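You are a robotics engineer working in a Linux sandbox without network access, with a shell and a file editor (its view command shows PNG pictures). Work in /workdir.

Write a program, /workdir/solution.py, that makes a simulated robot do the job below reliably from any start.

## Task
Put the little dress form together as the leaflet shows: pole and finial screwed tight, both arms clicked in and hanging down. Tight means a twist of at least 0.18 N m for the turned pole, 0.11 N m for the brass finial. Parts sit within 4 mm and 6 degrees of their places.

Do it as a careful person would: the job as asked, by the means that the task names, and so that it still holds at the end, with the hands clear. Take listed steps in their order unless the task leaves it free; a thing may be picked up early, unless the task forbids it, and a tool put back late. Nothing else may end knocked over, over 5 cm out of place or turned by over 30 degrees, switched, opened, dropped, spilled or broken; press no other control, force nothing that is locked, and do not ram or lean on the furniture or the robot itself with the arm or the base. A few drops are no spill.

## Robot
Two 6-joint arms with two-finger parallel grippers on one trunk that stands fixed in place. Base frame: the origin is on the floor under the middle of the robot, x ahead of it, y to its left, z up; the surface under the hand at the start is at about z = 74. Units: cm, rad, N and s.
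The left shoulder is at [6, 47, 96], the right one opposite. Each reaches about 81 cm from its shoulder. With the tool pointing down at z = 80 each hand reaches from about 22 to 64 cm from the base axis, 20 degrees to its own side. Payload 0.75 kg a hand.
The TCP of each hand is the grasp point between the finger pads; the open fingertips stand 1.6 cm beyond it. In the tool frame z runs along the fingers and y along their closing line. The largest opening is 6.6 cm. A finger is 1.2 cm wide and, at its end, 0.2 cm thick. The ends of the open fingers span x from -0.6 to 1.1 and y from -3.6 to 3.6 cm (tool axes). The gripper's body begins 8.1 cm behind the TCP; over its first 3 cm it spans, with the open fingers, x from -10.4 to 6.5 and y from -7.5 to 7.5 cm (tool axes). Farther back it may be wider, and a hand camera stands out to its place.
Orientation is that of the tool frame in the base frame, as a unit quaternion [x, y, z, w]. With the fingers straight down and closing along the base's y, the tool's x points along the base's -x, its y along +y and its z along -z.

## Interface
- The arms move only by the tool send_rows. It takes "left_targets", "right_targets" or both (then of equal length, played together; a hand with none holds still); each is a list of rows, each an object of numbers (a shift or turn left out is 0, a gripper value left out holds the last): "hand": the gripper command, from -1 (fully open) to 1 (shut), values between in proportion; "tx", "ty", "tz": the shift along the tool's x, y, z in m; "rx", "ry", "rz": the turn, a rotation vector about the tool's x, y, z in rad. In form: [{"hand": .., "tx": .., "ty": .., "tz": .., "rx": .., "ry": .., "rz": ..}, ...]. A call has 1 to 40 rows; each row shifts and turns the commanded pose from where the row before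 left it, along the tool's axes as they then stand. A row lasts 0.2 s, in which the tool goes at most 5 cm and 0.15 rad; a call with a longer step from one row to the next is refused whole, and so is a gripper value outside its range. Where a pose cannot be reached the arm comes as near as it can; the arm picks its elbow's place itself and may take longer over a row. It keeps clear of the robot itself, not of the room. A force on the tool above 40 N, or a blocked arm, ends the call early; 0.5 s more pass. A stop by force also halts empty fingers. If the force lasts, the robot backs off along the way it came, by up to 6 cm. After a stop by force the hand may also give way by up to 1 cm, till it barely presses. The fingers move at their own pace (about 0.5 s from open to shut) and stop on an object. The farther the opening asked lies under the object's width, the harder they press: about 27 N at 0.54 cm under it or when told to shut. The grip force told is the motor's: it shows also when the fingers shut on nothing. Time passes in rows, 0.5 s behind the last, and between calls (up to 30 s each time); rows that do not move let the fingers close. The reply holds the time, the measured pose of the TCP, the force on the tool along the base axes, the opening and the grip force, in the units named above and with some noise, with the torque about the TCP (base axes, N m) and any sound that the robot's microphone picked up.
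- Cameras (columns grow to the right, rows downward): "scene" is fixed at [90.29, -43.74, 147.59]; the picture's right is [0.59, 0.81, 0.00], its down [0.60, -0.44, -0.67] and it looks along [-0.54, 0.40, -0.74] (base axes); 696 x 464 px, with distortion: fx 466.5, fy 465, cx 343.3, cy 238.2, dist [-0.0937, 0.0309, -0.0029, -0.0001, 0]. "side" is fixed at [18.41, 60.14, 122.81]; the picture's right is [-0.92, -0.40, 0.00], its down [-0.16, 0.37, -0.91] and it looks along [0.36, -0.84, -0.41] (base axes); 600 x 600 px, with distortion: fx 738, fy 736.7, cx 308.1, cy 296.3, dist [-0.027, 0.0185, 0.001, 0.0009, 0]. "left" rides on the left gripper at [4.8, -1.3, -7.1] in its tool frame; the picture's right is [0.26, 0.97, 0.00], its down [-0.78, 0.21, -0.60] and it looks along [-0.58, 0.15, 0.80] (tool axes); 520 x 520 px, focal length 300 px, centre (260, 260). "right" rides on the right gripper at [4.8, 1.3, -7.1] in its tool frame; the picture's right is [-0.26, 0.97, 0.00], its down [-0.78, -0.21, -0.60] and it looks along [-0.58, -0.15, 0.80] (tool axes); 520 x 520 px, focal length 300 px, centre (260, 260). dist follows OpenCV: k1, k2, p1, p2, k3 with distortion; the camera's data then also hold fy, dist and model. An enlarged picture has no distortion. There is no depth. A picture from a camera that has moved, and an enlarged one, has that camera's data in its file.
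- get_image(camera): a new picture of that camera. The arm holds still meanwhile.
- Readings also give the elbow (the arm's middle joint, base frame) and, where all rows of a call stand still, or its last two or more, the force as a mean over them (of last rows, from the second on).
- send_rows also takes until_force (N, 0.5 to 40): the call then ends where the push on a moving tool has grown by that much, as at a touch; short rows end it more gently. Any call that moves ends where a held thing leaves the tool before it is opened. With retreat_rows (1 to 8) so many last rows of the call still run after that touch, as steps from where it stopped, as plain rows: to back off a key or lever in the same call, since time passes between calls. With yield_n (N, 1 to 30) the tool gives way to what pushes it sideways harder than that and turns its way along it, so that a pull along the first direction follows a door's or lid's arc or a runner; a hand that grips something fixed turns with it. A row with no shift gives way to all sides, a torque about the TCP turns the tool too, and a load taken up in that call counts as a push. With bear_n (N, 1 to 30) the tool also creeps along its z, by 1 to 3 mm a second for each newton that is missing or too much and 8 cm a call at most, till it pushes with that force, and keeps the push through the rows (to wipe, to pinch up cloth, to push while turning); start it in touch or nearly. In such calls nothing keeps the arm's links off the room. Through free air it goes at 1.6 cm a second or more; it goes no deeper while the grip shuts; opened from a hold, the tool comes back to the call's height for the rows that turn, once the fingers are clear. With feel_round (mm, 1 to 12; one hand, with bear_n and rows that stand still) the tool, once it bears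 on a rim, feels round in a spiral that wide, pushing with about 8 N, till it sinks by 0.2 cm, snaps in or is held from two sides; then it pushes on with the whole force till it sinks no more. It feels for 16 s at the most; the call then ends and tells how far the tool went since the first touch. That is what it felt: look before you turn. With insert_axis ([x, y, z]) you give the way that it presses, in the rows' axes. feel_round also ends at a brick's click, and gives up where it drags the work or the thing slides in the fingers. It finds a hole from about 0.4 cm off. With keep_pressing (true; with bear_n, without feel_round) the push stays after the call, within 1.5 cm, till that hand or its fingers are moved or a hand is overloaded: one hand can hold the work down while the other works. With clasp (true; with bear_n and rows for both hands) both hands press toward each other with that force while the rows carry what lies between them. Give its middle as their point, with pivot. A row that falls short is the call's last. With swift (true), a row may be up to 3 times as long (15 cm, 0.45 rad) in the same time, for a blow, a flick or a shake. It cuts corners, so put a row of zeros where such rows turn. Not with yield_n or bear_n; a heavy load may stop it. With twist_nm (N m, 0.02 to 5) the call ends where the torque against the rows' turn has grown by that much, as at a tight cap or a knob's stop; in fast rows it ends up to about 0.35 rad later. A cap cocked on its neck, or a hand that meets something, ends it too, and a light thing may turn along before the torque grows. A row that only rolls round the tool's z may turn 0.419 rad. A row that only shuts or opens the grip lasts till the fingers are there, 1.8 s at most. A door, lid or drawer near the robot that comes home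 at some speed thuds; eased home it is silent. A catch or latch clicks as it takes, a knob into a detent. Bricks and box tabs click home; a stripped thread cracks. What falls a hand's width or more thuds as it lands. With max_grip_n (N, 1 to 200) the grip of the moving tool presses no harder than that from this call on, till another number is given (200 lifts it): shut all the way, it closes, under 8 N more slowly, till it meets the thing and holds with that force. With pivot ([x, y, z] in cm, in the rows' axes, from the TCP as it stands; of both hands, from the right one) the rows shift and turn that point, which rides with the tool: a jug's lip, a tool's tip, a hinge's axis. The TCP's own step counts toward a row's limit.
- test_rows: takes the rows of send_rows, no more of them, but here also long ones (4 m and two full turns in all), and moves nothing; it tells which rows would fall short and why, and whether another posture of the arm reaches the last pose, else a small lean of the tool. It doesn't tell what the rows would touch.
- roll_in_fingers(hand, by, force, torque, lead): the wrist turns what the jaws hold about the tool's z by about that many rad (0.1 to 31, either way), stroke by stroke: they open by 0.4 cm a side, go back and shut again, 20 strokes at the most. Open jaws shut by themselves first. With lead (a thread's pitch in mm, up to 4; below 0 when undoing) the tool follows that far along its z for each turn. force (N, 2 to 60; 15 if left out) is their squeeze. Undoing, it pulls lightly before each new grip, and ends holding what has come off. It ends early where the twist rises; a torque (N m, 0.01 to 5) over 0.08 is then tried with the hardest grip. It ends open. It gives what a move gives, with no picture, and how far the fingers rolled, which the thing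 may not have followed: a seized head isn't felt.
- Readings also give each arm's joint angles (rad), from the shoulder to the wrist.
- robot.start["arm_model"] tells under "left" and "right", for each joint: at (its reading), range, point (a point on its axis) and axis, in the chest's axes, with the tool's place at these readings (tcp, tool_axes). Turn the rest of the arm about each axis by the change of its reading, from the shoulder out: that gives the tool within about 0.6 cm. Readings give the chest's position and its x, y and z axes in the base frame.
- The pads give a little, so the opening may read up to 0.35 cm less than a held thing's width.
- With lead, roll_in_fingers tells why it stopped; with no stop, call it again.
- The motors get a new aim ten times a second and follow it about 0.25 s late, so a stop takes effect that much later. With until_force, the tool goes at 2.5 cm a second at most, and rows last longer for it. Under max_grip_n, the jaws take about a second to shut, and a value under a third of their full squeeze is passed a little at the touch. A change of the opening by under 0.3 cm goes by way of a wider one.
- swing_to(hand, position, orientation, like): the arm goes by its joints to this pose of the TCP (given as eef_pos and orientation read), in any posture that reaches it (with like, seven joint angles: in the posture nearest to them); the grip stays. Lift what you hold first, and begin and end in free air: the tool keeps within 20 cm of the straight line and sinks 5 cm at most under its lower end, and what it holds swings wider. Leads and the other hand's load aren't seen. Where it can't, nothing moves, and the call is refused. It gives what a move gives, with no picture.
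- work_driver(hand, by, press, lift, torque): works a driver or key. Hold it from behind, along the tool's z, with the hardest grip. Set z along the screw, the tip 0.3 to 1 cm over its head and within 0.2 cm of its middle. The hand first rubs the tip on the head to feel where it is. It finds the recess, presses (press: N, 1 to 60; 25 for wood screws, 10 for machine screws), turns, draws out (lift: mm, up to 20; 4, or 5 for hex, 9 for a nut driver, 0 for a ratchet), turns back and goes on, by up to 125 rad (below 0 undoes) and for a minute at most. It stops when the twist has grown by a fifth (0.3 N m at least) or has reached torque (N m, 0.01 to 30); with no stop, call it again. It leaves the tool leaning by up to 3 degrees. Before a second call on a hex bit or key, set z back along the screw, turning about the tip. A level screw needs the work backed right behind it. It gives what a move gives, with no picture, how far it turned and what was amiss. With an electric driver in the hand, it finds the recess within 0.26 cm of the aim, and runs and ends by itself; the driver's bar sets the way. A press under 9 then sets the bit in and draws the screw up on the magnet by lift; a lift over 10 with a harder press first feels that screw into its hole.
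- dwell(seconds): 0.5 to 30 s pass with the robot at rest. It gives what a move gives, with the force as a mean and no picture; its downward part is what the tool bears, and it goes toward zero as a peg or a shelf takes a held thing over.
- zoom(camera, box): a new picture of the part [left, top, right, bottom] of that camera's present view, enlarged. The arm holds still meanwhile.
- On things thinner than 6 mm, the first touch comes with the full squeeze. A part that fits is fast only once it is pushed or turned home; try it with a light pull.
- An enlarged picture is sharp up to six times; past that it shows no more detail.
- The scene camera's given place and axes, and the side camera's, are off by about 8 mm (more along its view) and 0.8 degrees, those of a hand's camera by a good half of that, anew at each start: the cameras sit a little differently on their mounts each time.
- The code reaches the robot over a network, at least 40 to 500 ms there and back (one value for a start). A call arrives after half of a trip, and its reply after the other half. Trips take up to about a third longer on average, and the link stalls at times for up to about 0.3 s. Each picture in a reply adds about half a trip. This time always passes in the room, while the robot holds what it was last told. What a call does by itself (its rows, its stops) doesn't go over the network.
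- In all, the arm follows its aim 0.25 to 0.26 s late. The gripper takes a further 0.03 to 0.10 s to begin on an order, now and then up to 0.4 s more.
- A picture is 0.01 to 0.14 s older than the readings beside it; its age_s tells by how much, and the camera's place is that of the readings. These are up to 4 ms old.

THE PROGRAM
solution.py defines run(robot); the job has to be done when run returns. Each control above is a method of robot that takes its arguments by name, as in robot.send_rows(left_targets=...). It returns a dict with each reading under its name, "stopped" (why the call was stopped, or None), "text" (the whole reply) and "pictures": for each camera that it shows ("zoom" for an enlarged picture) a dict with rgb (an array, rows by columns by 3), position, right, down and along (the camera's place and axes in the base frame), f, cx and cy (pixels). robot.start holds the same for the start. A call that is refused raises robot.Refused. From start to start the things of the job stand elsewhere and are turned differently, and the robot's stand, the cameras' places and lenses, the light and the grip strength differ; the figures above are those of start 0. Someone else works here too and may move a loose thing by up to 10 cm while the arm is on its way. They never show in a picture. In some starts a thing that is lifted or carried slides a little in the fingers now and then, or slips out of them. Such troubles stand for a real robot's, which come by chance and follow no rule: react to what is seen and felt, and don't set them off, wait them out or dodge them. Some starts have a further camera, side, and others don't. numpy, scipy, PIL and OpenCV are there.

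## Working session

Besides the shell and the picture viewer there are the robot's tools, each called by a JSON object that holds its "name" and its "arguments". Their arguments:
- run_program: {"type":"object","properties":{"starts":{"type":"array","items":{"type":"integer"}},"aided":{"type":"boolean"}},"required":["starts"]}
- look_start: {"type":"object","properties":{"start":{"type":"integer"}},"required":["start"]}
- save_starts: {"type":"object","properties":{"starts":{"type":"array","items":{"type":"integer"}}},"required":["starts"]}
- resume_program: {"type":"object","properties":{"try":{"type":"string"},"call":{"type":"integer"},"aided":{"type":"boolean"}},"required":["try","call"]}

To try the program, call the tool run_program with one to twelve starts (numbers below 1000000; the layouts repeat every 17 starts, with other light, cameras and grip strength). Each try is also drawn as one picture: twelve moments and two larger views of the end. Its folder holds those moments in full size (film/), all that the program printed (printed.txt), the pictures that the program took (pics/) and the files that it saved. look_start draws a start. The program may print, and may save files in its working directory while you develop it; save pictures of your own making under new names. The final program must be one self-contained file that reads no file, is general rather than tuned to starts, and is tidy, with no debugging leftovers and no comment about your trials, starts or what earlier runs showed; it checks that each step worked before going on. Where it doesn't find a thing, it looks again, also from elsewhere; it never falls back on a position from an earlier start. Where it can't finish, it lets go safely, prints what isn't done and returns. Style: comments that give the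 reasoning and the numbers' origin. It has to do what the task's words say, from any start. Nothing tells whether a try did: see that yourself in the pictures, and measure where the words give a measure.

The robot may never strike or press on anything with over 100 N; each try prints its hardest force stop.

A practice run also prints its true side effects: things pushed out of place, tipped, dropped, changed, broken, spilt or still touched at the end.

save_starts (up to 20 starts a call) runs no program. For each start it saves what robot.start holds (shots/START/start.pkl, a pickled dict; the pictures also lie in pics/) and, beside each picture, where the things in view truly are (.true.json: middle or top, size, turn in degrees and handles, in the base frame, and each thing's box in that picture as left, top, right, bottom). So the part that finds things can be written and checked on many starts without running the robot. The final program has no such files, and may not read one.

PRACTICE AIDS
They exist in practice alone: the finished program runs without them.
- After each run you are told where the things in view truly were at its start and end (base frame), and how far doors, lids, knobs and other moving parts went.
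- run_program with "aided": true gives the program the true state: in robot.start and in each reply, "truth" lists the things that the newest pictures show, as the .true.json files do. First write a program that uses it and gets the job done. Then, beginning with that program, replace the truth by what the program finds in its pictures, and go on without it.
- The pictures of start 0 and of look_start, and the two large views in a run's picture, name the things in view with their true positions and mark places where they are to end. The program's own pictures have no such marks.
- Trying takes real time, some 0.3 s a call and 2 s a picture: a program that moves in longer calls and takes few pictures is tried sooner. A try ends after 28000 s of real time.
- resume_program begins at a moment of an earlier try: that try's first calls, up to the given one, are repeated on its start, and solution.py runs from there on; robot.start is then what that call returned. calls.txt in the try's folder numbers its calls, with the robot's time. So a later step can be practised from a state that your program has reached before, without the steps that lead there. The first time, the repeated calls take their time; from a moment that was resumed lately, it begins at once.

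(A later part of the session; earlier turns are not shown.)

```bash
cd /workdir && cat src/80_skills.py src/82_survey.py
```

```text
# ---------------------------------------------------------------------------------------------
# Handling: picking parts up and putting them down
# ---------------------------------------------------------------------------------------------
# Where each part is held: height on its axis, width there, and how far beyond the TCP.
HOLDS = {"iron foot": (3.2, 0.58, 0.8), "pin dish": (0.85, 5.57, 1.0), "turned pole": (3.8, 2.6, 1.0),
         "brass collar": (0.75, 3.0, 1.0), "linen torso": (19.3, 2.7, 0.9), "neck cap": (0.7, 3.06, 1.0),
         "brass finial": (1.9, 2.4, 0.5), "padded arm": (-3.0, 2.0, 0.9)}
# To be shifted only, a padded arm is held at its balance point, or lower if that is out of reach.
ARM_HOLDS = [(-6, 1.8, 0.9), (-9, 1.6, 0.9), (-12, 1.4, 0.9)]
YAWS = np.arange(24) * 15 * DEG


class Grasp:
    """The tool's pose in a part's frame, and the postures to take and to leave the part."""

    def __init__(self, local, width, cost):
        self.local, self.width, self.cost = local, width, cost
        self.gap = min(width + 2.2, OPEN)


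Move = namedtuple("Move", "cost hand grasp goal taking leaving")
# seat: the part's final pose in the base's frame; out: the way off it, in the same frame;
# entry: how far out the tip meets the mouth; mouth: where they meet, in the base's frame;
# loose: how far out a threaded part comes to rest before it is turned.
Mate = namedtuple("Mate", "base seat out entry mouth loose")
PEG = 0.98


def stacked(base, seat, top, loose=0.0):
    """The seat and the stud's top are heights on the base."""
    return Mate(base, frame(UP * seat), UP, top - seat, UP * top, loose)


def awkwardness(q):
    """The wrist is least exact when nearly straight, and a rolled forearm settles slowly."""
    return 0.3 * abs(q[3]) + 0.08 * abs(q[5]) + 3 * max(0.45 - abs(q[4]), 0) + 0.3 * (q[4] < 0) + max(0.7 - q[2], 0)


class Handler:
    def __init__(self, robot):
        robot = Link(robot)
        self.robot, self.belief = robot, Belief()
        self.hands = self.left, self.right = [Hand(robot, self.belief, side) for side in SHOULDER]
        shapes = [("iron foot", FOOT, True), ("pin dish", DISH), ("turned pole", POLE), ("brass collar", COLLAR),
                  ("linen torso", TORSO, True), ("neck cap", CAP), ("brass finial", FINIAL),
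                  ("padded arm", ARM), ("padded arm", ARM)]
        self.parts = [Part(self.belief, *shape) for shape in shapes]
        self.foot, self.dish, self.pole, self.collar, self.torso, self.cap, self.finial, *self.arms = self.parts
        self.mates = {self.dish: stacked(self.foot, 2.2, 4), self.pole: stacked(self.foot, 2.6, 4, 0.4),
                      self.collar: stacked(self.pole, 6.5, 12.6), self.torso: stacked(self.pole, 7.88, 12.6),
                      self.cap: stacked(self.torso, 20, 21.9), self.finial: stacked(self.torso, 21, 21.9, 0.46)}
        self.room = Room(self.hands, self.parts)
        self.sight = Sight(robot, self.belief, self.room)

    def socket(self, side):
        mouth = SOCKET * [side, 1, 1]
        return Mate(self.torso, frame(mouth, about(2, np.pi * (side > 0))), np.array([side, 0, 0.0]), PEG, mouth, 0.0)

    def stack(self):
        return [part for part in self.parts if part.rides_on(self.foot)]

    def grasps(self, part, pitches=range(-180, 180, 10), hold=None):
        """Ways to hold a part across its axis, the fingers leaning from it by so many degrees."""
        height, width, beyond = hold or HOLDS[part.name]
        # What lies is pinched level; a padded arm so in line with its peg, which leaves that free.
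        upward = (part.pose @ part.solids[0].pose)[2, :3]
        azimuths = YAWS if abs(upward[2]) > 0.7 else heading(upward) + np.array([0, np.pi])
        grasps = []
        for pitch, azimuth in itertools.product(pitches, azimuths):
            R = tool_axes(azimuth, pitch * DEG)
            tool = part.pose @ part.solids[0].pose @ frame(UP * height - R[:, 2] * beyond, R)
            if tool[2, 2] < 0.05:
                lowest = carry(tool, FINGERS[1].corners)[:, 2].min()
                ground = TABLE_Z + (self.mates[self.dish].seat[2, 3] if part is self.foot else 0)
                local = inverse(part.pose) @ shifted(tool, UP * max(ground + 0.22 - lowest, 0))
                if min(block.distance(carry(inverse(local), part.points)).min() for block in PALM) > 0.2:
                    lean = angle_between(tool[:3, 2], -UP)
                    cost = lean * (0.3 if part is self.torso else 1.2) + 0.2 * max(-6 - height, 0)
                    grasps.append(Grasp(local, width, cost))
        return grasps

    @staticmethod
    def stand_off(pose, part, tool):
        """How far the tool backs along its fingers till they are well clear of the part."""
        local = carry(inverse(tool) @ pose, part.points)
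        return np.clip(TIP + 2.5 - local[np.abs(local[:, 0]) < 2, 2].min(initial=0), 5, 12)

    def rate(self, hand, tools, gap, load, but):
        """(cost, postures) for running through tool poses; None if out of reach or blocked."""
        for q in sorted(hand.postures(tools[0]), key=awkwardness):
            postures = [q]
            try:
                for tool in tools[1:]:
                    postures.append(hand.posture(tool, postures[-1], 0.05))
            except Trouble:
                continue
            # The fingertips may come close to the table; nothing else should come close to anything.
            clear = self.room.clearance(hand, postures, gap, load, [*but, self.room.other(hand)], TABLE_Z - 1.5, 2).min()
            palm = carry(tools[0], np.vstack([block.corners for block in PALM]))[:, 2].min() - TABLE_Z
            clear = min(clear, palm - 0.5)
            if clear > 0.4:
                return awkwardness(q) + 0.8 * max(1.6 - clear, 0) ** 2, postures
        return None

    def run_up(self, hand, part, tool):
        """Far out, the shoulder cannot lift the iron foot. This is the shortest free way to draw
        it nearer over the table first, or None."""
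        if part is not self.foot:
            return np.zeros(3)
        outline = carry(part.pose, part.points[part.points[:, 2] < 0.5])
        for length, swing in itertools.product((0, 2, 4, 6, 9, 12), (0, 0.4, -0.4, 0.8, -0.8)):
            draw = length * level(heading(hand.shoulder - tool[:3, 3]) + swing)
            if any(strain(q) < hand.strength for q in hand.postures(shifted(tool, draw))) and \
                    (length == 0 or self.room.space(outline + np.linspace(draw, 0 * draw, 4, False)[:, None], [part]).min() > 0.8):
                return draw
        return None

    def choose(self, part, grasps, goals, approach, hands, fine=False, but=()):
        """The cheapest way to take the part to one of the goals, (cost, pose) pairs, where it
        arrives against the vector `approach`, given in the goal's axes. `fine` work there is
        unsteady with a stretched elbow."""
        quick, exact, options = {}, {}, []

        def at_least(hand, tool):
            key = hand.side, (tool.round(2) + 0).tobytes()
            if key not in quick:
                quick[key] = min(map(awkwardness, hand.postures(tool)), default=np.inf)
            return quick[key], key

        for hand, grasp in itertools.product(hands, grasps):
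            taking, take_key = at_least(hand, part.pose @ grasp.local)
            for cost, goal in goals if taking < np.inf else ():
                leaving, leave_key = at_least(hand, goal @ grasp.local)
                if leaving < np.inf:
                    options.append((grasp.cost + cost + taking + leaving, cost, hand, grasp, goal, take_key, leave_key))
        best = None
        for bound, cost, hand, grasp, goal, take_key, leave_key in sorted(options, key=lambda option: option[0]):
            if best is not None and bound >= best.cost:
                break
            if take_key not in exact:
                tool = part.pose @ grasp.local
                back, draw = self.stand_off(part.pose, part, tool), self.run_up(hand, part, tool)
                rated = draw is not None and self.rate(
                    hand, [tool, shifted(tool, draw + UP * 3), tool @ frame((0, 0, -back / 2)), tool @ frame((0, 0, -back))],
                    grasp.gap, [], [part])
                exact[take_key] = rated and (rated[0] + 0.2 * np.linalg.norm(draw), rated[1])
            if exact[take_key] and leave_key not in exact:
                tool = goal @ grasp.local
                tools = [tool, tool @ frame((0, 0, -4)), goal @ frame(approach) @ grasp.local]
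                exact[leave_key] = self.rate(hand, tools, grasp.gap, [], [part, *but])
            if exact[take_key] and exact[leave_key]:
                (taking_cost, taking), (leaving_cost, leaving) = exact[take_key], exact[leave_key]
                cost += grasp.cost + taking_cost + leaving_cost + 5 * fine * max(1.1 - leaving[-1][2], 0)
                cost += 1.5 * (part is self.foot) * max(strain(leaving[0]) - hand.strength - 2, 0)
                if best is None or cost < best.cost:
                    way = hand.linkage.tool(np.linspace(taking[1], leaving[-1], 7))
                    if not part.tipped(way, way[[0, -1]]):
                        best = Move(cost, hand, grasp, goal, taking, leaving)
        return best

    def park(self, hand):
        """Folded up in front of its own shoulder, the arm is out of the other's way."""
        posture = np.array([-0.3 * np.sign(hand.shoulder[1]), -0.45, 1.9, 0, 1.35, 0])
        if np.abs(posture - hand.joints).max() > 0.1:
            self.room.go(hand, posture)

    def go(self, hand, postures, gap=None):
        """Go to the last of the postures. The other arm gives way if it is near any of them."""
        other = self.room.other(hand)
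        if not other.shut and self.room.clearance(hand, postures, OPEN, [], self.parts, 0).min() < 4 and \
                self.room.clearance(hand, postures, OPEN, [], [*self.parts, other], 0).min() > \
                self.room.clearance(hand, postures, OPEN, [], self.parts, 0).min():
            self.park(other)
        try:
            self.room.go(hand, postures[-1], gap)
        except Trouble:
            if other.shut:
                raise
            self.park(other)
            self.room.go(hand, postures[-1], gap)

    def close_on(self, hand, part, grasp, postures):
        """Approach, look again, and close the fingers."""
        self.go(hand, postures, OPEN)
        if part.parent is None:
            part.loosen_spin(0.2)
        for back in (1.8, 0):
            if not self.sight.look(hand.camera, part)[0] and back:
                raise Trouble(f"the {part.name} is not where it was")
            tool = part.pose @ grasp.local
            if np.linalg.norm(twist_between(tool, hand.linkage.tool(postures[0]))[3:]) > 15 * DEG:
                raise Trouble(f"the {part.name} has turned")
            if back:
                hand.settle(tool @ frame((0, 0, -self.stand_off(part.pose, part, tool))), 0.3, 1)
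                hand.grip(grasp.gap)
            hand.glide(tool @ frame((0, 0, -back)))
        hand.settle(tool, 0.1, 2)
        hand.grip(0)
        if not -0.5 < hand.gap - grasp.width < 0.3:
            raise Trouble(f"the fingers closed to {hand.gap:.1f} cm on the {part.name}")

    def take(self, part, move):
        """Pick the part up. It then rides on the hand."""
        hand, grasp = move.hand, move.grasp
        self.close_on(hand, part, grasp, move.taking)
        hand.taken_from = part.pose
        self.attach(hand, part, grasp)
        start, end = hand.linkage.tool(np.array(move.taking[:2]))[:, :3, 3]
        lifted = shifted(hand.pose, end - start)
        if np.linalg.norm(end[:2] - start[:2]) > 1:
            hand.glide(shifted(lifted, -UP * 2.2), 0.5)
        hand.glide(lifted)
        hand.settle(lifted, 0.6, 2)
        if hand.pose[2, 3] < lifted[2, 3] - 1.5:
            hand.strength = min(hand.strength, strain(hand.joints)) - 0.5
            raise Trouble(f"the {hand.side} arm does not get the {part.name} up")

    def attach(self, hand, part, grasp):
        """The jaws centre the part between them and set it parallel to their faces."""
        doubt = self.sight.doubt(part, hand.linkage)
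        in_tool = inverse(hand.pose) @ part.pose
        axis = (in_tool @ part.solids[0].pose)[:3, 2]
        in_tool[:3, :3] = turn_between(axis, unit(axis * [1, 0, 1])) @ in_tool[:3, :3]
        in_tool[1, 3] -= carry(in_tool, grasp.local[:3, 3] + grasp.local[:3, 2])[1]
        part.put(hand.linkage, hand.pose @ in_tool, [doubt + 0.08, 0.08, doubt + 0.08, 0.02, 0.03, 0.02])
        part.loosen_spin(0.25)  # closing fingers can roll it
        hand.held = part

    def tool_for(self, hand, pose):
        """Where the tool has to be for the part that it holds to be at pose."""
        return pose @ inverse(hand.held.local)

    def let_go(self, hand, parent, pose, sd, opening=1.2):
        """Open the fingers a little and back off along them."""
        part = hand.held
        hand.grip(hand.gap + opening)
        part.put(parent, pose, sd)
        hand.held = hand.way_out = hand.taken_from = None
        self.back_off(hand, part)

    def release(self, hand, part):
        hand.grip(hand.gap + 1.6)
        self.back_off(hand, part)

    def back_off(self, hand, part):
        back = self.stand_off(part.pose, part, hand.pose)
        for share in (1, 0.7, 0.4):
            try:
                return hand.glide(hand.pose @ frame((0, 0, -back * share)), 1.5)
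            except Trouble:
                continue

    def put_down(self, part, move):
        self.go(move.hand, move.leaving)
        self.sight.look(move.hand.camera, part)
        for height in (2, 1.4, 0.9):
            move.hand.feed(self.tool_for(move.hand, shifted(move.goal, UP * height)), gain=0.7)
        self.stand(move.hand, move.goal)

    def stand(self, hand, pose):
        """Lower the held part till the table takes it, and let go."""
        part = hand.held
        hand.push(self.tool_for(hand, shifted(pose, UP * -2)), 8 if part is self.foot else 3.5)
        standing = frame(np.r_[part.pose[:2, 3], pose[2, 3]], pose[:3, :3])
        hand.relax()
        self.let_go(hand, None, standing, [0.3, 0.3, 0.01, 0.001, 0.001, 0.05], 2.2)
        part.loosen_spin(0.5 if part in self.arms else 0.15)
        self.sight.look(hand.camera, part)
# ---------------------------------------------------------------------------------------------
# Surveying: finding the parts, and learning the arms' errors from the same pictures
# ---------------------------------------------------------------------------------------------
class Surveyor(Handler):
    def view_from(self, hand, target, distance, swing=0.0, elevation=65, roll=0.0):
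        """A wide view of the table round target, from the hand's own side; a list of one or none."""
        target, other = np.r_[target[:2], TABLE_Z + 1], self.room.other(hand)
        if not other.shut:
            self.park(other)
        dislike = from_about(heading(hand.shoulder - target) + swing, elevation * DEG)
        low = [part for part in self.parts if part is not self.torso or np.linalg.norm(part.pose[:3, 3] - target) < 7]
        if hand.shut or not self.sight.aim(hand, target, distance, dislike, (roll,), low):
            return []
        return [self.sight.scan(hand.camera)]

    def wide_views(self):
        """Views of the whole bench, each from another place."""
        for hand in self.hands:
            if not hand.shut:
                self.park(hand)
        for camera in self.sight.fixed:
            yield self.sight.scan(camera, grid(BENCH[0] + [5, 12], BENCH[1] - [7, 12], 4))
        for x, swing, elevation, distance in ((41, 0, 65, 40), (50, 0.8, 50, 32), (34, -0.8, 75, 30)):
            for hand in self.hands:
                for y in np.sign(hand.shoulder[1]) * np.array([17, -10]):
                    yield from self.view_from(hand, (x, y), distance, swing, elevation)

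    def calibration_views(self, hand):
        """Rolled both ways and from three sides: that tells the joints' offsets apart."""
        middle = np.mean([p.centre for p in self.parts if p.known and not p.stuffed], 0)
        middle[1] += 4 * np.sign(hand.shoulder[1])
        for view in ((26, 0, 65, 1.3), (24, 0.7, 40), (24, -0.7, 40), (26, 0, 65, -1.3), (28, 0, 25)):
            yield from self.view_from(hand, middle, *view)

    def gather(self, parts, searches, views, least=0):
        """Take views till these parts are found."""
        while True:
            for part in parts if len(searches) >= least else ():
                if not part.known:
                    self.sight.find(part, searches[::-1])
            missing = [part.name for part in parts if not part.known]
            if not missing:
                return
            search = next(views, None)
            if search is None:
                raise Trouble(f"the {missing[0]} is nowhere to be seen")
            searches.append(search)

    def anchored(self, views):
        """Views are tied to each other by the parts that nothing else resembles."""
        for search in views:
            for part in (self.foot, self.dish, self.pole):
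                if not part.known and self.sight.find(part, [search], 0.7):
                    self.belief.loosen(part.slot, [3, 3, 0, 0, 0, 0])
                    fit = Fit(search.view, part.solids, part.pose, FOUND_PRIOR, search.robot_screens())
                    self.sight.take_in(search.view, part, fit)
                    search.seen[part] = True
            if any(search.seen.values()):
                yield search

    def survey(self):
        for hand in self.hands:
            higher = self.room.raised(hand, hand.joints, TABLE_Z + 32 - hand.pose[2, 3])
            if hand.pose[2, 3] < TABLE_Z + 30 and higher is not None:
                hand.travel([higher])
        searches, views = [], self.anchored(self.wide_views())
        standing = sorted((p for p in self.parts if p not in self.arms), key=lambda p: -p.girth)
        self.gather(standing, searches, views, len(self.sight.fixed) + 4)
        close = [search for hand in self.hands[::-1] for search in self.calibration_views(hand)]
        # The padded arms stand out little from the table, so they wait for all these views.
        searches[:0] = close
        self.gather(self.arms, searches, views)
        for arm in self.arms:
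            self.check_side(arm)
        self.room.map_table(searches)

    def check_side(self, arm):
        """Look straight down on a padded arm, to see on which side its peg is."""
        hand = min(self.hands, key=lambda h: np.linalg.norm(h.shoulder - arm.centre))
        for search in self.view_from(hand, arm.pose[:3, 3], 20, 0, 80):
            if self.sight.find(arm, [search], 0.7, sweep=False):
                arm.loosen_spin(0.6 * arm.lost)
                self.sight.measure(search.view, arm)

    def look_round(self):
        """See that the loose parts are still in their places, and search for those that are not."""
        loose = sorted((p for p in self.parts if p.parent is None), key=lambda p: -p.girth)
        searches, views = [], (search for search in self.wide_views() if any(search.seen.values()))
        for search in views:
            searches.append(search)
            verdicts = {p: [s.seen.get(p) for s in searches] for p in loose if p.known}
            if len(searches) >= 3 and all(v.count(True) + v.count(False) for v in verdicts.values()):
                break
        for part in loose:
            if part.known and not any(search.seen.get(part) for search in searches):
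                part.lose()
        lost = [arm for arm in self.arms if not arm.known]
        self.gather(loose, searches, itertools.chain(views, self.wide_views()))
        for arm in lost:
            self.check_side(arm)
```

```bash
cd /workdir && cat src/84_carrying.py src/85_fitting.py
```

```text
# ---------------------------------------------------------------------------------------------
# Making room, and shifting parts to where the hand that needs them reaches well
# ---------------------------------------------------------------------------------------------
HANDY = 2.6  # a move that costs more is worth a stop on the way
MEETINGS = np.array([[40.0, 0, 98], [36, -10, 98], [36, 10, 98]])  # both hands reach there, lying level


class Carrier(Surveyor):
    def resting(self, part, spot, yaw):
        """The part's pose when it lies as laid out, with its middle over spot."""
        upward = -part.local[2, :3] if isinstance(part.parent, Linkage) else part.pose[2, :3]
        rest = part.twins(part.rests()[0])[bool(part in self.arms and upward[1] < 0)]
        return frame(spot, about(2, yaw)) @ rest

    def fitter_of(self, part):
        return self.helper if part in self.arms else self.worker

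    def free_places(self, part, carrier, count=8):
        """(cost, pose) pairs on the bare table, clear of the work, within the carrier's reach and
        as near as may be to where the part's fitter works best, 44 cm from its shoulder."""
        spots, yaws = grid(*BENCH, 2), YAWS[::2 if part in self.arms else 24]
        outlines = np.array([carry(self.resting(part, np.zeros(3), yaw), part.points[::7]) for yaw in yaws])
        outlines = spots[:, None, None] + outlines
        space = self.room.space(outlines, [part]).min(2)
        near, far = (np.linalg.norm((spots - h.shoulder)[:, :2], axis=1)[:, None] for h in (self.fitter_of(part), carrier))
        cost = 0.05 * np.abs(near - 44) + 0.1 * np.maximum(far - 56, 0) + 3 / (space + 0.01)
        # The gripper's bracket sweeps 12.5 cm round the pole, at the height of the torso's chest.
        from_work = np.linalg.norm((outlines - self.place)[..., :2], axis=3).min(2)
        cost[np.minimum(space, from_work - (11 if part is self.torso else 6.5)) < 2] = np.inf
        places, taken = [], []
        for i in np.argsort(cost.min(1)):
            if cost[i].min() < np.inf and len(taken) < count and all(np.linalg.norm(spots[i] - t) > 4 for t in taken):
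                taken.append(spots[i])
                turns = zip(cost[i], yaws) if part in self.arms else ((cost[i, 0], yaw) for yaw in YAWS)
                places += [(c, self.resting(part, spots[i], yaw)) for c, yaw in turns if c < np.inf]
        return places

    def shift(self, part, move):
        self.take(part, move)
        self.sight.look(move.hand.camera, part)
        self.put_down(part, move)

    def stops(self, part):
        """Each hand's cheapest moves that set the part down on a free place."""
        grasps = self.grasps(part)
        if part in self.arms:
            grasps = [grasp for hold in ARM_HOLDS for grasp in self.grasps(part, hold=hold)]
        for hand in self.hands:
            places = self.free_places(part, hand)
            for _ in range(3):
                move = self.choose(part, grasps, places, UP * 3, [hand])
                if move is None:
                    break
                yield move
                places = [(cost, pose) for cost, pose in places
                          if np.linalg.norm(carry(pose, part.middle) - carry(move.goal, part.middle)) > 3]

    def set_aside(self, part):
        move = min(self.stops(part), key=lambda move: move.cost, default=None)
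        if move is None:
            raise Trouble(f"there is no place for the {part.name}")
        self.shift(part, move)

    def put_back(self, hand):
        """Set the held part down on a free place or where it was, with the grip that it has."""
        part, options = hand.held, []
        if part is self.foot and part.pose[2, 3] < TABLE_Z + 2:
            return self.stand(hand, self.resting(part, np.r_[part.pose[:2, 3], TABLE_Z], heading(part.pose[:3, 0])))
        for cost, pose in self.free_places(part, hand) + [(2, hand.taken_from)] * (hand.taken_from is not None):
            tools = [self.tool_for(hand, shifted(pose, UP * height)) for height in (0, 3)]
            rated = self.rate(hand, tools, min(hand.gap + 2.2, OPEN), [], [part])
            if rated:
                options.append(Move(cost + rated[0], hand, None, pose, None, rated[1]))
        if not options:
            raise Trouble(f"there is no place for the {part.name}")
        self.put_down(part, min(options, key=lambda move: move.cost))

    def turn_over(self, part):
        """What lies wrong way up goes from hand to hand, and the second takes it from its underside."""
        arm, here, moves = part in self.arms, part.local, []
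        part.local = part.spun(self.resting(part, self.place * [1, 1, 0] + UP * TABLE_Z, 0), np.pi)
        seconds = self.grasps(part, (-90, 90) if arm else (0,))
        part.local = here
        for giver, taker in (self.hands, self.hands[::-1]):
            goals = []
            for spot, swing, pitch, roll in itertools.product(MEETINGS, (-0.4, 0, 0.4), (1.0, 1.5), YAWS[::3]):
                tool = frame(spot, tool_axes(heading(giver.shoulder - taker.shoulder) + swing, pitch, roll))
                rated = self.rate(taker, [tool, tool @ frame((0, 0, -6))], OPEN, [], [part])
                if rated:
                    goals += [(rated[0], tool @ inverse(grasp.local)) for grasp in seconds[:2]]
            firsts = self.grasps(part, hold=ARM_HOLDS[1] if arm else None)
            moves.append(self.choose(part, [g for g in firsts if g.cost < 0.7], goals, UP * 0, [giver]))
        move = min(filter(None, moves), key=lambda move: move.cost, default=None)
        if move is None:
            raise Trouble(f"no hand can turn the {part.name} over")
        giver, taker, options = move.hand, self.room.other(move.hand), []
        self.take(part, move)
        self.sight.look(giver.camera, part)
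        self.go(giver, move.leaving)
        for grasp in seconds:
            tool = part.pose @ grasp.local
            rated = self.rate(taker, [tool @ frame((0, 0, -back)) for back in (0, 3, 6)], grasp.gap, [], [part])
            if rated:
                apart = self.room.clearance(taker, rated[1], grasp.gap, [], [part], enough=1).min()
                options += [(rated[0] - 3 * apart, grasp, rated[1])] * bool(apart > -0.2)
        if not options:
            raise Trouble(f"the {taker.side} hand does not get at the {part.name}")
        _, grasp, postures = min(options, key=lambda option: option[0])
        self.close_on(taker, part, grasp, postures)
        self.attach(taker, part, grasp)
        giver.held = giver.taken_from = None
        self.release(giver, part)
        self.sight.look(giver.camera, part)
        self.put_back(taker)

    def best_stop(self, part, chooser, least):
        """The stop on the way, if any, after which the chooser's move costs less than `least`."""
        best, here = None, part.local
        for stop in self.stops(part):
            part.local = stop.goal
            onward = chooser()
            part.local = here
            if onward is not None and onward.cost + 0.3 * max(stop.cost - HANDY, 0) < least:
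                best, least = stop, onward.cost + 0.3 * max(stop.cost - HANDY, 0)
        return best

    def arrange(self, part, chooser, needed=True):
        """The move that chooser finds, after a stop on the way where that makes it much easier.
        If there is none and it is needed, the neighbour that is to blame is set aside."""
        if part.wrong_way_up:
            self.turn_over(part)
        direct = chooser()
        if direct is None or direct.cost > HANDY:
            stop = self.best_stop(part, chooser, np.inf if direct is None else direct.cost - 0.5)
            if stop is not None:
                self.shift(part, stop)
                direct = chooser()
        if direct is not None or not needed:
            return direct
        neighbours = [p for p in self.parts if p.known and p.parent is None and p not in (part, self.foot)]
        for other in sorted(neighbours, key=lambda p: np.linalg.norm(p.centre - part.centre) - p.size)[:3]:
            other.known = False
            to_blame = chooser() or self.best_stop(part, chooser, np.inf)
            other.known = True
            if to_blame:
                self.set_aside(other)
                direct = self.arrange(part, chooser, False)
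                if direct is not None:
                    return direct
        raise Trouble(f"no hand can bring the {part.name} to its place")

    def plan_work(self):
        """Choose where to build. The finial ends up 34 cm high, and a hand gets straight down onto
        it only 41 to 47 cm from its shoulder; the other hand reaches there from up to 73 cm.
        Each part that has to be shifted, being in the way or too far from its hand, costs about 1."""
        spots, options = grid(*BENCH, 1), []
        spots = spots[self.room.space(spots, self.parts) > 6]
        for hand, other in (self.hands, self.hands[::-1]):
            near, far = (np.linalg.norm((spots - h.shoulder)[:, :2], axis=1) for h in (hand, other))
            relays = sum(np.linalg.norm((p.centre - (other if p in self.arms else hand).shoulder)[:2]) > 62
                         for p in self.parts)
            for spot, a, b in zip(spots, near, far):
                if 41 < a < 47 and b < 73:
                    gaps = {p: np.linalg.norm((carry(p.pose, p.points) - spot)[:, :2], axis=1).min()
                            - (13 if p is self.torso else 7.5) for p in self.parts if p is not self.foot}
                    in_way = [p for p in gaps if gaps[p] < 0]
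                    cost = 0.15 * abs(a - 44) + 0.08 * abs(b - 68) + sum(1 + p.heavy for p in in_way) \
                        + 0.7 * relays + 0.1 * sum(max(3 - abs(gap), 0) for gap in gaps.values())
                    options.append((cost, hand, spot, in_way))
        if not options:
            raise Trouble("there is no place to build the form")
        _, self.worker, self.place, in_way = min(options, key=lambda option: option[0])
        self.helper = self.room.other(self.worker)
        return in_way

    def fetch_arm(self, arm):
        """The helper's move that takes a padded arm to the shoulder of the torso, turned to suit.
        With its camera toward the arm's upper end, it sees the peg."""
        goals = [(0, frame(self.torso.pose[:3, 3], about(2, yaw)) @ self.socket(1).seat) for yaw in YAWS]
        return self.choose(arm, self.grasps(arm, (-100, -90, -80)), goals, (-3.5, 0, 0), [self.helper], True, self.stack())

    def as_if_built(self, action):
        """The action's result with the form standing in its place."""
        saved = self.belief.save()
        self.foot.put(None, frame(self.place), np.zeros(6))
        for part, mate in self.mates.items():
            part.put(mate.base, mate.base.pose @ mate.seat, np.zeros(6))
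        result = action()
        self.belief.restore(saved)
        return result

    def lay_arms_ready(self):
        """Once the torso is on, it is in the way of shifting the padded arms."""
        for arm in sorted(self.arms, key=lambda a: np.linalg.norm(a.centre - self.helper.shoulder)):
            self.arrange(arm, lambda: self.as_if_built(lambda: self.fetch_arm(arm)), False)

    def set_foot(self):
        for part in self.plan_work():
            self.set_aside(part)
        self.lay_arms_ready()
        if np.linalg.norm((self.foot.pose[:3, 3] - self.place)[:2]) > 1.5:
            goals = [(0, frame(self.place, about(2, yaw))) for yaw in YAWS]
            self.shift(self.foot, self.arrange(self.foot, lambda: self.choose(
                self.foot, self.grasps(self.foot), goals, UP * 3, self.hands)))
# ---------------------------------------------------------------------------------------------
# Fitting: bringing a held part onto its stud or into its hole
# ---------------------------------------------------------------------------------------------
class Fitter(Carrier):
    def offer(self, hand, mate, out):
        """The tool's pose that holds its part `out` cm off the seat; a round part keeps its turn."""
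        part, seat = hand.held, mate.base.pose @ shifted(mate.seat, mate.out * out)
        if part not in self.arms:
            seat = frame(seat[:3, 3], turn_between(part.pose[:3, 2], seat[:3, 2]) @ part.pose[:3, :3])
        return self.tool_for(hand, seat)

    def standing_out(self, part, mate):
        """How far the part is off its seat: along the way in, and aside."""
        off = (inverse(mate.base.pose) @ part.pose)[:3, 3] - mate.seat[:3, 3]
        return off @ mate.out, np.linalg.norm(np.cross(off, mate.out))

    def seated(self, part, mate, within=0.3):
        """The task allows 4 mm and 6 degrees; a quarter of that is kept for the error of the look."""
        return self.standing_out(part, mate)[0] < within and \
            angle_between(part.pose[:3, 2], mate.base.pose[:3, 2]) < 4.5 * DEG

    def watch(self, hand, mate):
        """Bring the other hand's camera up, looking as nearly along the line on which the fingers
        close as they allow: a held part can swivel about that line."""
        observer, mouth = self.room.other(hand), carry(mate.base.pose, mate.mouth)
        side = hand.pose[:3, 1] * np.sign(hand.pose[:3, 1] @ (observer.shoulder - mouth))
        return self.sight.aim(observer, mouth + np.outer([-0.5, 0, 0.5], UP), 20,
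                              from_about(heading(side), 20 * DEG), but=[mate.base, hand.held], part=hand.held)

    def look_at_mate(self, camera, part, mate):
        """True if the part shows and its base does not belie it. A held part may have slid or
        swivelled between the pads since the last look, but not across them."""
        mouth = carry(mate.base.pose, mate.mouth)
        points = np.vstack([part.corners, mouth + (2.5 + 0.3 * part.size) * np.vstack([np.eye(3), -np.eye(3)])])
        if isinstance(part.parent, Linkage):
            self.belief.loosen(part.slot, [0.15, 0.02, 0.15, 0.01, 0.03, 0.01])
        for _ in range(2):
            # A touch shifts the foot, and sways the torso on its rod.
            self.belief.loosen(self.foot.slot, [0.04, 0.04, 0, 0, 0, 0])
            if mate.base is self.torso:
                self.belief.loosen(self.torso.slot, [0.02, 0.02, 0.02, 0.004, 0.004, 0])
            part_seen, base_seen = self.sight.look(camera, part, mate.base, points=points)
            if part_seen and base_seen is not False:
                return True
        return False

    def insert(self, hand, mate):
        """Peck: come down lightly, and if the part lands beside the mouth, lift it and look again.
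        Pressing on would swivel it in the fingers."""
        part, camera = hand.held, self.room.other(hand).camera
        for _ in range(6):
            hand.way_out = self.offer(hand, mate, mate.entry + 1.6)
            hand.glide(hand.way_out)
            hand.feed(self.offer(hand, mate, mate.entry + 1.2), gain=0.8)
            if not self.look_at_mate(camera, part, mate):
                raise Trouble(f"the {part.name} is not seen over the {mate.base.name}")
            for out in (0.9, 0.65, 0.4):
                hand.feed(self.offer(hand, mate, mate.entry + out))
            hand.push(self.offer(hand, mate, mate.entry - 0.8), 3.5, 0.25, 0.3)
            # A thread holds as soon as it is on, so there the arm's readings have to do if the look fails.
            seen = self.look_at_mate(camera, part, mate) or mate.loose > 0
            if seen and self.standing_out(part, mate)[0] < max(mate.entry - 0.35, (mate.entry + mate.loose) / 2):
                return
        raise Trouble(f"the {part.name} does not go onto the {mate.base.name}")

    def mount(self, part):
        """Set a round part onto its stud. One that has stuck there is drawn off and set on anew."""
        mate = self.mates[part]

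        def chooser():
            goals = [(0, mate.base.pose @ mate.seat @ frame(R=about(2, yaw))) for yaw in YAWS]
            return self.choose(part, self.grasps(part), goals, UP * (mate.entry + 2), self.hands, True)

        move = self.arrange(part, chooser) if part.parent is None else chooser()
        if move is None:
            raise Trouble(f"no hand gets at the {part.name}")
        hand, camera = move.hand, self.room.other(move.hand).camera
        if part.parent is None:
            self.take(part, move)
            self.sight.look(hand.camera, part)
            self.go(hand, move.leaving)
        else:
            self.close_on(hand, part, move.grasp, move.taking)
            self.attach(hand, part, move.grasp)
            hand.way_out = self.offer(hand, mate, mate.entry + 1.6)
        self.sight.look(hand.camera, part, mate.base)
        if not self.watch(hand, mate):
            raise Trouble(f"no camera gets a view of the {mate.base.name}")
        if mate.base is self.torso:
            self.belief.loosen(self.torso.slot, [0.1] * 3 + [0.003] * 3)
        if not self.look_at_mate(camera, part, mate):
            raise Trouble(f"the {part.name} is not seen over the {mate.base.name}")
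        self.insert(hand, mate)
        for force in (4.5, 7, 9):
            hand.push(self.offer(hand, mate, -1.0), force, 0.4)
            self.look_at_mate(camera, part, mate)
            out = self.standing_out(part, mate)[0] - mate.loose
            if out < 0.3:
                break
        if out > max(mate.entry / 2, 0.3):
            raise Trouble(f"the {part.name} sticks on the {mate.base.name}")
        seat = mate.base.pose @ shifted(mate.seat, mate.out * mate.loose)
        seat[:3, :3] = turn_between(part.pose[:3, 2], seat[:3, 2]) @ part.pose[:3, :3]
        hand.relax()
        self.let_go(hand, mate.base, seat, [0.04, 0.04, 0.1 + abs(out), 0.01, 0.01, 0.05])
        self.confirm(self.room.other(hand), part, mate, mate.loose + 0.3)

    def view_mate(self, hand, part, mate, swing=0.0):
        """Bring a free hand's camera up for a look at the joint from that hand's side."""
        seat = (mate.base.pose @ mate.seat)[:3, 3]
        self.sight.aim(hand, seat + UP, 20, from_about(heading(hand.shoulder - seat) + swing, 20 * DEG),
                       but=[part, mate.base], part=part)

    def confirm(self, hand, part, mate, within=0.3):
        """See that the part sits on its seat. If no view shows it there at all, it counts as lost."""
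        for swing in (0.6, -0.6, None):
            if self.look_at_mate(hand.camera, part, mate):
                break
            if swing is None:
                part.lose()
                raise Trouble(f"the {part.name} is not seen on the {mate.base.name}")
            self.view_mate(hand, part, mate, swing)
        if not self.seated(part, mate, within):
            raise Trouble(f"the {part.name} does not sit right on the {mate.base.name}")
```

```bash
cd /workdir && cat src/87_screwing.py src/89_hanging.py src/95_job.py
```

```text
# ---------------------------------------------------------------------------------------------
# Screwing: long strokes of the last joint, with the fingers straight down the part's axis
# ---------------------------------------------------------------------------------------------
ROLLS = np.linspace(-2.9, 2.9, 30)


class Screwer(Fitter):
    def over(self, part, R):
        """The tool on the part's axis at its holding height, turned about like R."""
        height, _, beyond = HOLDS[part.name]
        return frame(carry(part.pose, UP * (height + beyond)), turn_between(R[:, 2], -UP) @ R)

    def straddle(self, hand, part):
        """Lower the open fingers round a part that stands on the stack."""
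        tool = self.over(part, tool_axes(heading(part.centre - hand.shoulder)))
        rise = carry(part.pose, part.points)[:, 2].max() + TIP + 0.8 - tool[2, 3]
        postures = hand.postures(tool)[:1] + hand.postures(shifted(tool, UP * rise), 0.02)[:1]
        if len(postures) < 2:
            raise Trouble(f"the {hand.side} arm does not reach over the {part.name}")
        self.go(hand, [np.r_[postures[0][:5], roll] for roll in ROLLS[::3]] + postures, HOLDS[part.name][1] + 1.6)
        if not self.sight.look(hand.camera, part, part.parent)[0]:
            raise Trouble(f"the {part.name} is not seen on its stud")
        hand.settle(shifted(self.over(part, hand.pose[:3, :3]), UP * rise), 0.3, 1)
        hand.glide(self.over(part, hand.pose[:3, :3]))

    def sweep(self, hand):
        """The widest range through which the last joint can turn in this posture."""
        postures = np.c_[np.tile(hand.joints[:5], (len(ROLLS), 1)), ROLLS]
        free = (self.room.clearance(hand, postures, None, [], self.stack()) > 0.7) & (roomy(postures) > 0.3)
        runs = [ROLLS[list(run)] for ok, run in itertools.groupby(range(len(ROLLS)), free.__getitem__) if ok]
        run = max(runs, key=len, default=[])
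        if len(run) < 6:
            raise Trouble(f"the {hand.side} hand has no room to turn")
        return run[0], run[-1]

    def regrip(self, hand, part, roll, squeeze):
        """Open a little, turn the empty fingers to `roll`, centre them and grip again.
        Returns the twist that the empty turn took."""
        hand.grip(HOLDS[part.name][1] + 1.0)
        way = np.sign(roll - hand.joints[5])
        hand.roll(roll - hand.joints[5])
        friction = way * hand.moment[2]
        self.belief.loosen(self.foot.slot, [0.15, 0.15, 0, 0, 0, 0])
        self.belief.loosen(part.slot, [0, 0, 0.08, 0, 0, 0])
        self.sight.look(hand.camera, part, part.parent)
        hand.settle(self.over(part, hand.pose[:3, :3]), 0.12, 2)
        hand.grip(0, squeeze)
        return friction

    def wrench(self, hand, twist):
        """Turn on in small steps, since a stop lets the joint spring back; True once the twist
        reads so high three times over. Pressing down keeps the foot from turning on the table."""
        hand.feed(shifted(hand.pose, -UP * 0.25), UP, 0)
        twists = [0, 0]
        while len(twists) < 14 and np.mean(twists[-3:]) < twist:
            hand.roll(0.025)
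            twists.append(hand.moment[2])
        hand.relax()
        return np.mean(twists[-3:]) >= twist

    def screw(self, hand, part, tight, squeeze):
        """Turn the part in till the twist is well over `tight`. The reading includes the last
        joint's friction, which shows when the empty fingers turn back."""
        self.straddle(hand, part)
        low, high = self.sweep(hand)
        turned, frictions, margin = 0.0, [], 1.6
        while turned < 70:  # the threads take up to 6 turns, and the fingers slip a little
            frictions.append(self.regrip(hand, part, low, squeeze))
            hand.feed(shifted(hand.pose, -UP * 0.15), UP, 0)
            stopped = hand.roll(high - 0.25 - hand.joints[5], twist_nm=0.6 * tight)
            turned += max(hand.joints[5] - low, 1)
            if stopped:
                if self.wrench(hand, margin * tight + max(np.median(frictions), 0.03)):
                    return self.release(hand, part)
                # Something slipped: squeeze harder next time, and settle for a little less.
                squeeze, margin = squeeze + 2, max(margin - 0.1, 1.3)
        raise Trouble(f"the {part.name} does not get tight")

    def steady(self, hand):
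        """Hold the torso's neck from the side, under the cap, so that it cannot turn on its rod."""
        neck, options = carry(self.torso.pose, UP * 18.95), []
        for pitch, swing in itertools.product((90, 100), range(-45, 46, 15)):
            R = tool_axes(heading(neck - hand.shoulder) + swing * DEG, pitch * DEG)
            tool = frame(neck - R[:, 2] * 1.1, R)
            rated = self.rate(hand, [tool @ frame((0, 0, -back)) for back in (0, 3, 7)], 4.8, [], self.stack())
            if rated:
                options.append((rated[0], Grasp(inverse(self.torso.pose) @ tool, 2.7, 0), rated[1]))
        if not options:
            raise Trouble(f"the {hand.side} arm does not reach the torso's neck")
        self.close_on(hand, self.torso, *min(options, key=lambda option: option[0])[1:])
        self.belief.loosen(self.torso.slot, [0.1, 0.1, 0.03, 0.007, 0.007, 0.02])
# ---------------------------------------------------------------------------------------------
# Hanging the padded arms: one hand pushes the peg, the other backs the form at its finial
# ---------------------------------------------------------------------------------------------
class Hanger(Screwer):
    def __init__(self, robot):
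        super().__init__(robot)
        self.hung_by = {}

    def present(self, holder, mate, goal):
        """Turn the torso on its rod, by the tight finial, till the seat is turned like goal.
        The holder keeps its grip, with its camera where it sees that shoulder from above."""
        low, high = self.sweep(holder)
        for _ in range(5):
            turning = -turn_of(goal[:3, :3] @ (self.torso.pose @ mate.seat)[:3, :3].T)[2]
            facing = turn_of(turn_between(holder.pose[:3, 0] * [1, 1, 0], -goal[:3, 0]))[2]
            aside = -1 if holder is self.left else 1
            views = holder.joints[5] - facing + aside * np.pi / 3 + np.array([-2, 0, 2]) * np.pi
            view = min(views, key=lambda roll: abs(roll - np.clip(roll, low, high)))
            view = np.clip(view, low, high)
            start = np.clip(view - turning, low, high)
            if abs(turning) < 4 * DEG and abs(holder.joints[5] - view) < 0.3 and holder.grip_force > 5:
                return
            self.regrip(holder, self.finial, start, 18)
            turned = np.clip(start + turning, low, high) - holder.joints[5]
            holder.roll(turned)
            self.torso.local = self.torso.local @ frame(R=about(2, -turned))
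            self.belief.loosen(self.torso.slot, [0, 0, 0, 0, 0, 0.04])
            self.sight.look(holder.camera, self.torso)
        raise Trouble("the torso does not turn on its rod")

    def look_at_peg(self, holder, hand, mate):
        """From above and from behind; True if the arm shows in both views."""
        arm = hand.held
        points = carry(self.torso.pose, mate.mouth) + 4.5 * np.vstack([np.eye(3), -np.eye(3)])
        for sd in ([0.15, 0.03, 0.15, 0.04, 0.04, 0.02], [0.6, 0.05, 0.6, 0.15, 0.15, 0.1]):
            self.belief.loosen(arm.slot, sd)
            seen = [self.sight.look(h.camera, arm, self.torso, points=points) for h in (holder, hand)]
            if any(pair[0] for pair in seen) and any(pair[1] for pair in seen) and \
                    not any(pair[0] is False for pair in seen):
                return True
        return False

    def press(self, holder, hand, mate):
        """Lean on the peg, harder step by step till it snaps, and let off again. The holder leans
        against it with 0.77 of that: the ratio of the two heights above the foot."""
        axis, mouth = -self.torso.pose[:3, :3] @ mate.out, carry(self.torso.pose, mate.mouth)
        bases = {h: h.command for h in (holder, hand)}

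        def lean(force):
            targets = {}
            for h, share, point in ((hand, 1, mouth), (holder, -0.77, holder.pose[:3, 3])):
                command = bases[h] + h.lean(share * force * axis, point)
                targets[h.side + "_targets"], h.command = h.rows([command]) + [{}], command
            reply = self.robot.send_rows(**targets)
            for h in bases:
                h.read(reply)
                if reply["stopped"]:
                    h.command, h.way = h.joints, np.zeros(6)
            return not reply["stopped"]

        for force in (1, 2, 3, 4, 6, 8, 10):
            if self.clicked() or not lean(force):
                return
        lean(1)

    def clicked(self):
        return self.robot.sounds[-1:] in (["snap"], ["click"])

    def plug(self, holder, hand, mate):
        """Feed the peg in. A miss is hardly felt, since the form gives way, but it is seen."""
        arm = hand.held
        for _ in range(6):
            hand.way_out = self.offer(hand, mate, PEG + 1.5)
            hand.glide(hand.way_out)
            for outs in ((1.9,), (1.7, 1.5, 1.3)):
                for out in outs:
                    hand.feed(self.offer(hand, mate, out))
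                if not self.look_at_peg(holder, hand, mate):
                    raise Trouble("the padded arm is not seen at the shoulder")
            axis = -self.torso.pose[:3, :3] @ mate.out
            for out in (1.15, 0.95, 0.75, 0.5):
                hand.feed(self.offer(hand, mate, out), axis, 0.3)
            self.belief.loosen(self.torso.slot, [0.1, 0.1, 0.02, 0.005, 0.005, 0.03])
            if self.look_at_peg(holder, hand, mate) and self.standing_out(arm, mate)[0] < PEG - 0.25:
                for out in (0.25, 0):
                    hand.feed(self.offer(hand, mate, out), axis, 0.3)
                self.press(holder, hand, mate)
                if self.clicked():
                    return
        raise Trouble("the padded arm does not click in")

    def hang(self, arm, mate):
        """Plug a padded arm in. One that hangs askew or stands out is gripped and pressed anew."""
        holder, hand, lying = self.worker, self.helper, arm.parent is None
        if lying:
            self.hung_by[arm] = self.arrange(arm, lambda: self.fetch_arm(arm))
        move = self.hung_by[arm]
        self.straddle(holder, self.finial)
        self.present(holder, mate, move.goal)
        if lying:
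            self.take(arm, move)
            self.sight.look(hand.camera, arm)
            self.go(hand, move.leaving)
        else:
            self.close_on(hand, arm, move.grasp, move.leaving[:2])
            self.attach(hand, arm, move.grasp)
        self.belief.loosen(self.torso.slot, [0.1, 0.1, 0.05, 0.007, 0.007, 0.02])
        self.belief.loosen(arm.slot, [0.2, 0.04, 0.2, 0.07, 0.06, 0.02])
        if not self.look_at_peg(holder, hand, mate):
            raise Trouble("the padded arm is not seen at the shoulder")
        self.robot.sounds.clear()
        if lying:
            self.plug(holder, hand, mate)
        else:
            hand.glide(self.offer(hand, mate, 0))
            self.press(holder, hand, mate)
        self.let_go(hand, self.torso, self.torso.pose @ mate.seat, [0.15, 0.03, 0.03, 0.05, 0.01, 0.01], 1.4)
        self.confirm(hand, arm, mate)
        self.release(holder, self.finial)
# ---------------------------------------------------------------------------------------------
# The job: the leaflet's steps, each tried again after a look round if it goes wrong
# ---------------------------------------------------------------------------------------------
class Job(Hanger):
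    def steps(self):
        return [("finding the parts", self.survey),
                ("1, the iron foot", self.set_foot),
                ("2, the pin dish", lambda: self.put_on(self.dish)),
                ("3, the pole, screwed tight", self.screw_pole),
                ("4, the collar", lambda: self.put_on(self.collar)),
                ("5, the torso", self.put_torso_on),
                ("6, the neck cap", lambda: self.put_on(self.cap)),
                ("7, the finial, screwed tight", self.screw_finial),
                ("8, the first padded arm", lambda: self.add_arms(1)),
                ("8, the second padded arm", lambda: self.add_arms(2)),
                ("a last look", self.look_over)]

    def put_on(self, part):
        mate = self.mates[part]
        if part.parent is None or not mate.loose and not self.seated(part, mate):
            self.mount(part)

    def put_torso_on(self):
        self.lay_arms_ready()
        self.put_on(self.torso)

    def screw_pole(self):
        self.put_on(self.pole)
        self.screw(self.worker, self.pole, 0.18, 40)
        self.check_screwed(self.pole)

    def screw_finial(self):
        self.put_on(self.finial)
        self.steady(self.helper)
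        self.screw(self.worker, self.finial, 0.11, 21)
        self.release(self.helper, self.torso)
        self.check_screwed(self.finial)

    def check_screwed(self, part):
        self.belief.loosen(part.slot, [0, 0, 0.3, 0, 0, 0])
        self.view_mate(self.helper, part, self.mates[part])
        self.confirm(self.helper, part, self.mates[part], 0.25)

    def socket_for(self, arm):
        """The shoulder that the arm hangs in, else the free one, else the one toward the helper."""
        sides = [np.sign(a.local[0, 3]) * (1 if a is arm else -1) for a in self.arms if a.parent is self.torso]
        return self.socket(sides[0] if sides else
                           np.sign(self.torso.pose[:3, 0] @ (self.helper.shoulder - self.torso.centre)))

    def add_arms(self, count):
        """See to it that so many padded arms hang right."""
        arms = sorted(self.arms, key=lambda a: (a.parent is None, np.linalg.norm(a.centre - self.helper.shoulder)))
        for arm in arms[:count]:
            if arm.parent is None or not self.seated(arm, self.socket_for(arm)):
                self.hang(arm, self.socket_for(arm))

    def look_over(self):
        """With the hands off, see that the arms are still on and hang straight down."""
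        self.add_arms(2)
        arms = sorted(self.arms, key=lambda a: np.linalg.norm(a.centre - self.helper.shoulder))
        for hand, arm in zip((self.helper, self.worker), arms):
            self.view_mate(hand, arm, self.socket_for(arm))
            self.belief.loosen(arm.slot, [0.1, 0.02, 0.02, 0.05, 0.005, 0.005])
            self.confirm(hand, arm, self.socket_for(arm))
        for hand in self.hands:
            self.park(hand)

    def free_hand(self, hand):
        """Bring a hand to a safe state: nothing held, and clear of the parts."""
        hand.read(self.robot.dwell(seconds=0.5))
        hand.relax()
        part = hand.held
        if part is not None and hand.gap < HOLDS[part.name][1] - 0.5:
            part.lose()
            hand.held = hand.taken_from = None
        if hand.way_out is not None:
            way_out, hand.way_out = hand.way_out, None
            hand.glide(way_out)
        if hand.held is not None:
            self.put_back(hand)
        else:
            hand.grip(hand.gap + 1.6)
            near = min((p for p in self.parts if p.known), default=None,
                       key=lambda p: np.linalg.norm(carry(p.pose, p.points) - hand.pose[:3, 3], axis=1).min())
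            if near is not None and self.room.clearance(hand, hand.joints, but=[self.room.other(hand)])[0] < 2.5:
                self.back_off(hand, near)

    def recover(self):
        for hand in sorted(self.hands, key=lambda h: h.held is None):
            self.free_hand(hand)
        if self.room.clutter.size or self.room.bare.any():
            self.look_round()

    def work(self):
        """Returns the steps that are not done."""
        steps = self.steps()
        for done, (name, step) in enumerate(steps):
            for attempt in range(5):
                try:
                    if attempt:
                        self.recover()
                    step()
                    break
                except Trouble as trouble:
                    print(f"Step {name}: {trouble}.")
            else:
                return [name for name, _ in steps[done:]]
        return []

    def give_up(self):
        for action in (self.free_hand, self.park):
            for hand in self.hands:
                try:
                    action(hand)
                except Trouble as trouble:
                    print(f"While letting go: {trouble}.")


def finish(job):
    left = job.work()
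    if left:
        job.give_up()
        print("Not done:", "; ".join(left))
    else:
        print("The dress form is together.")


def run(robot):
    finish(Job(robot))
```

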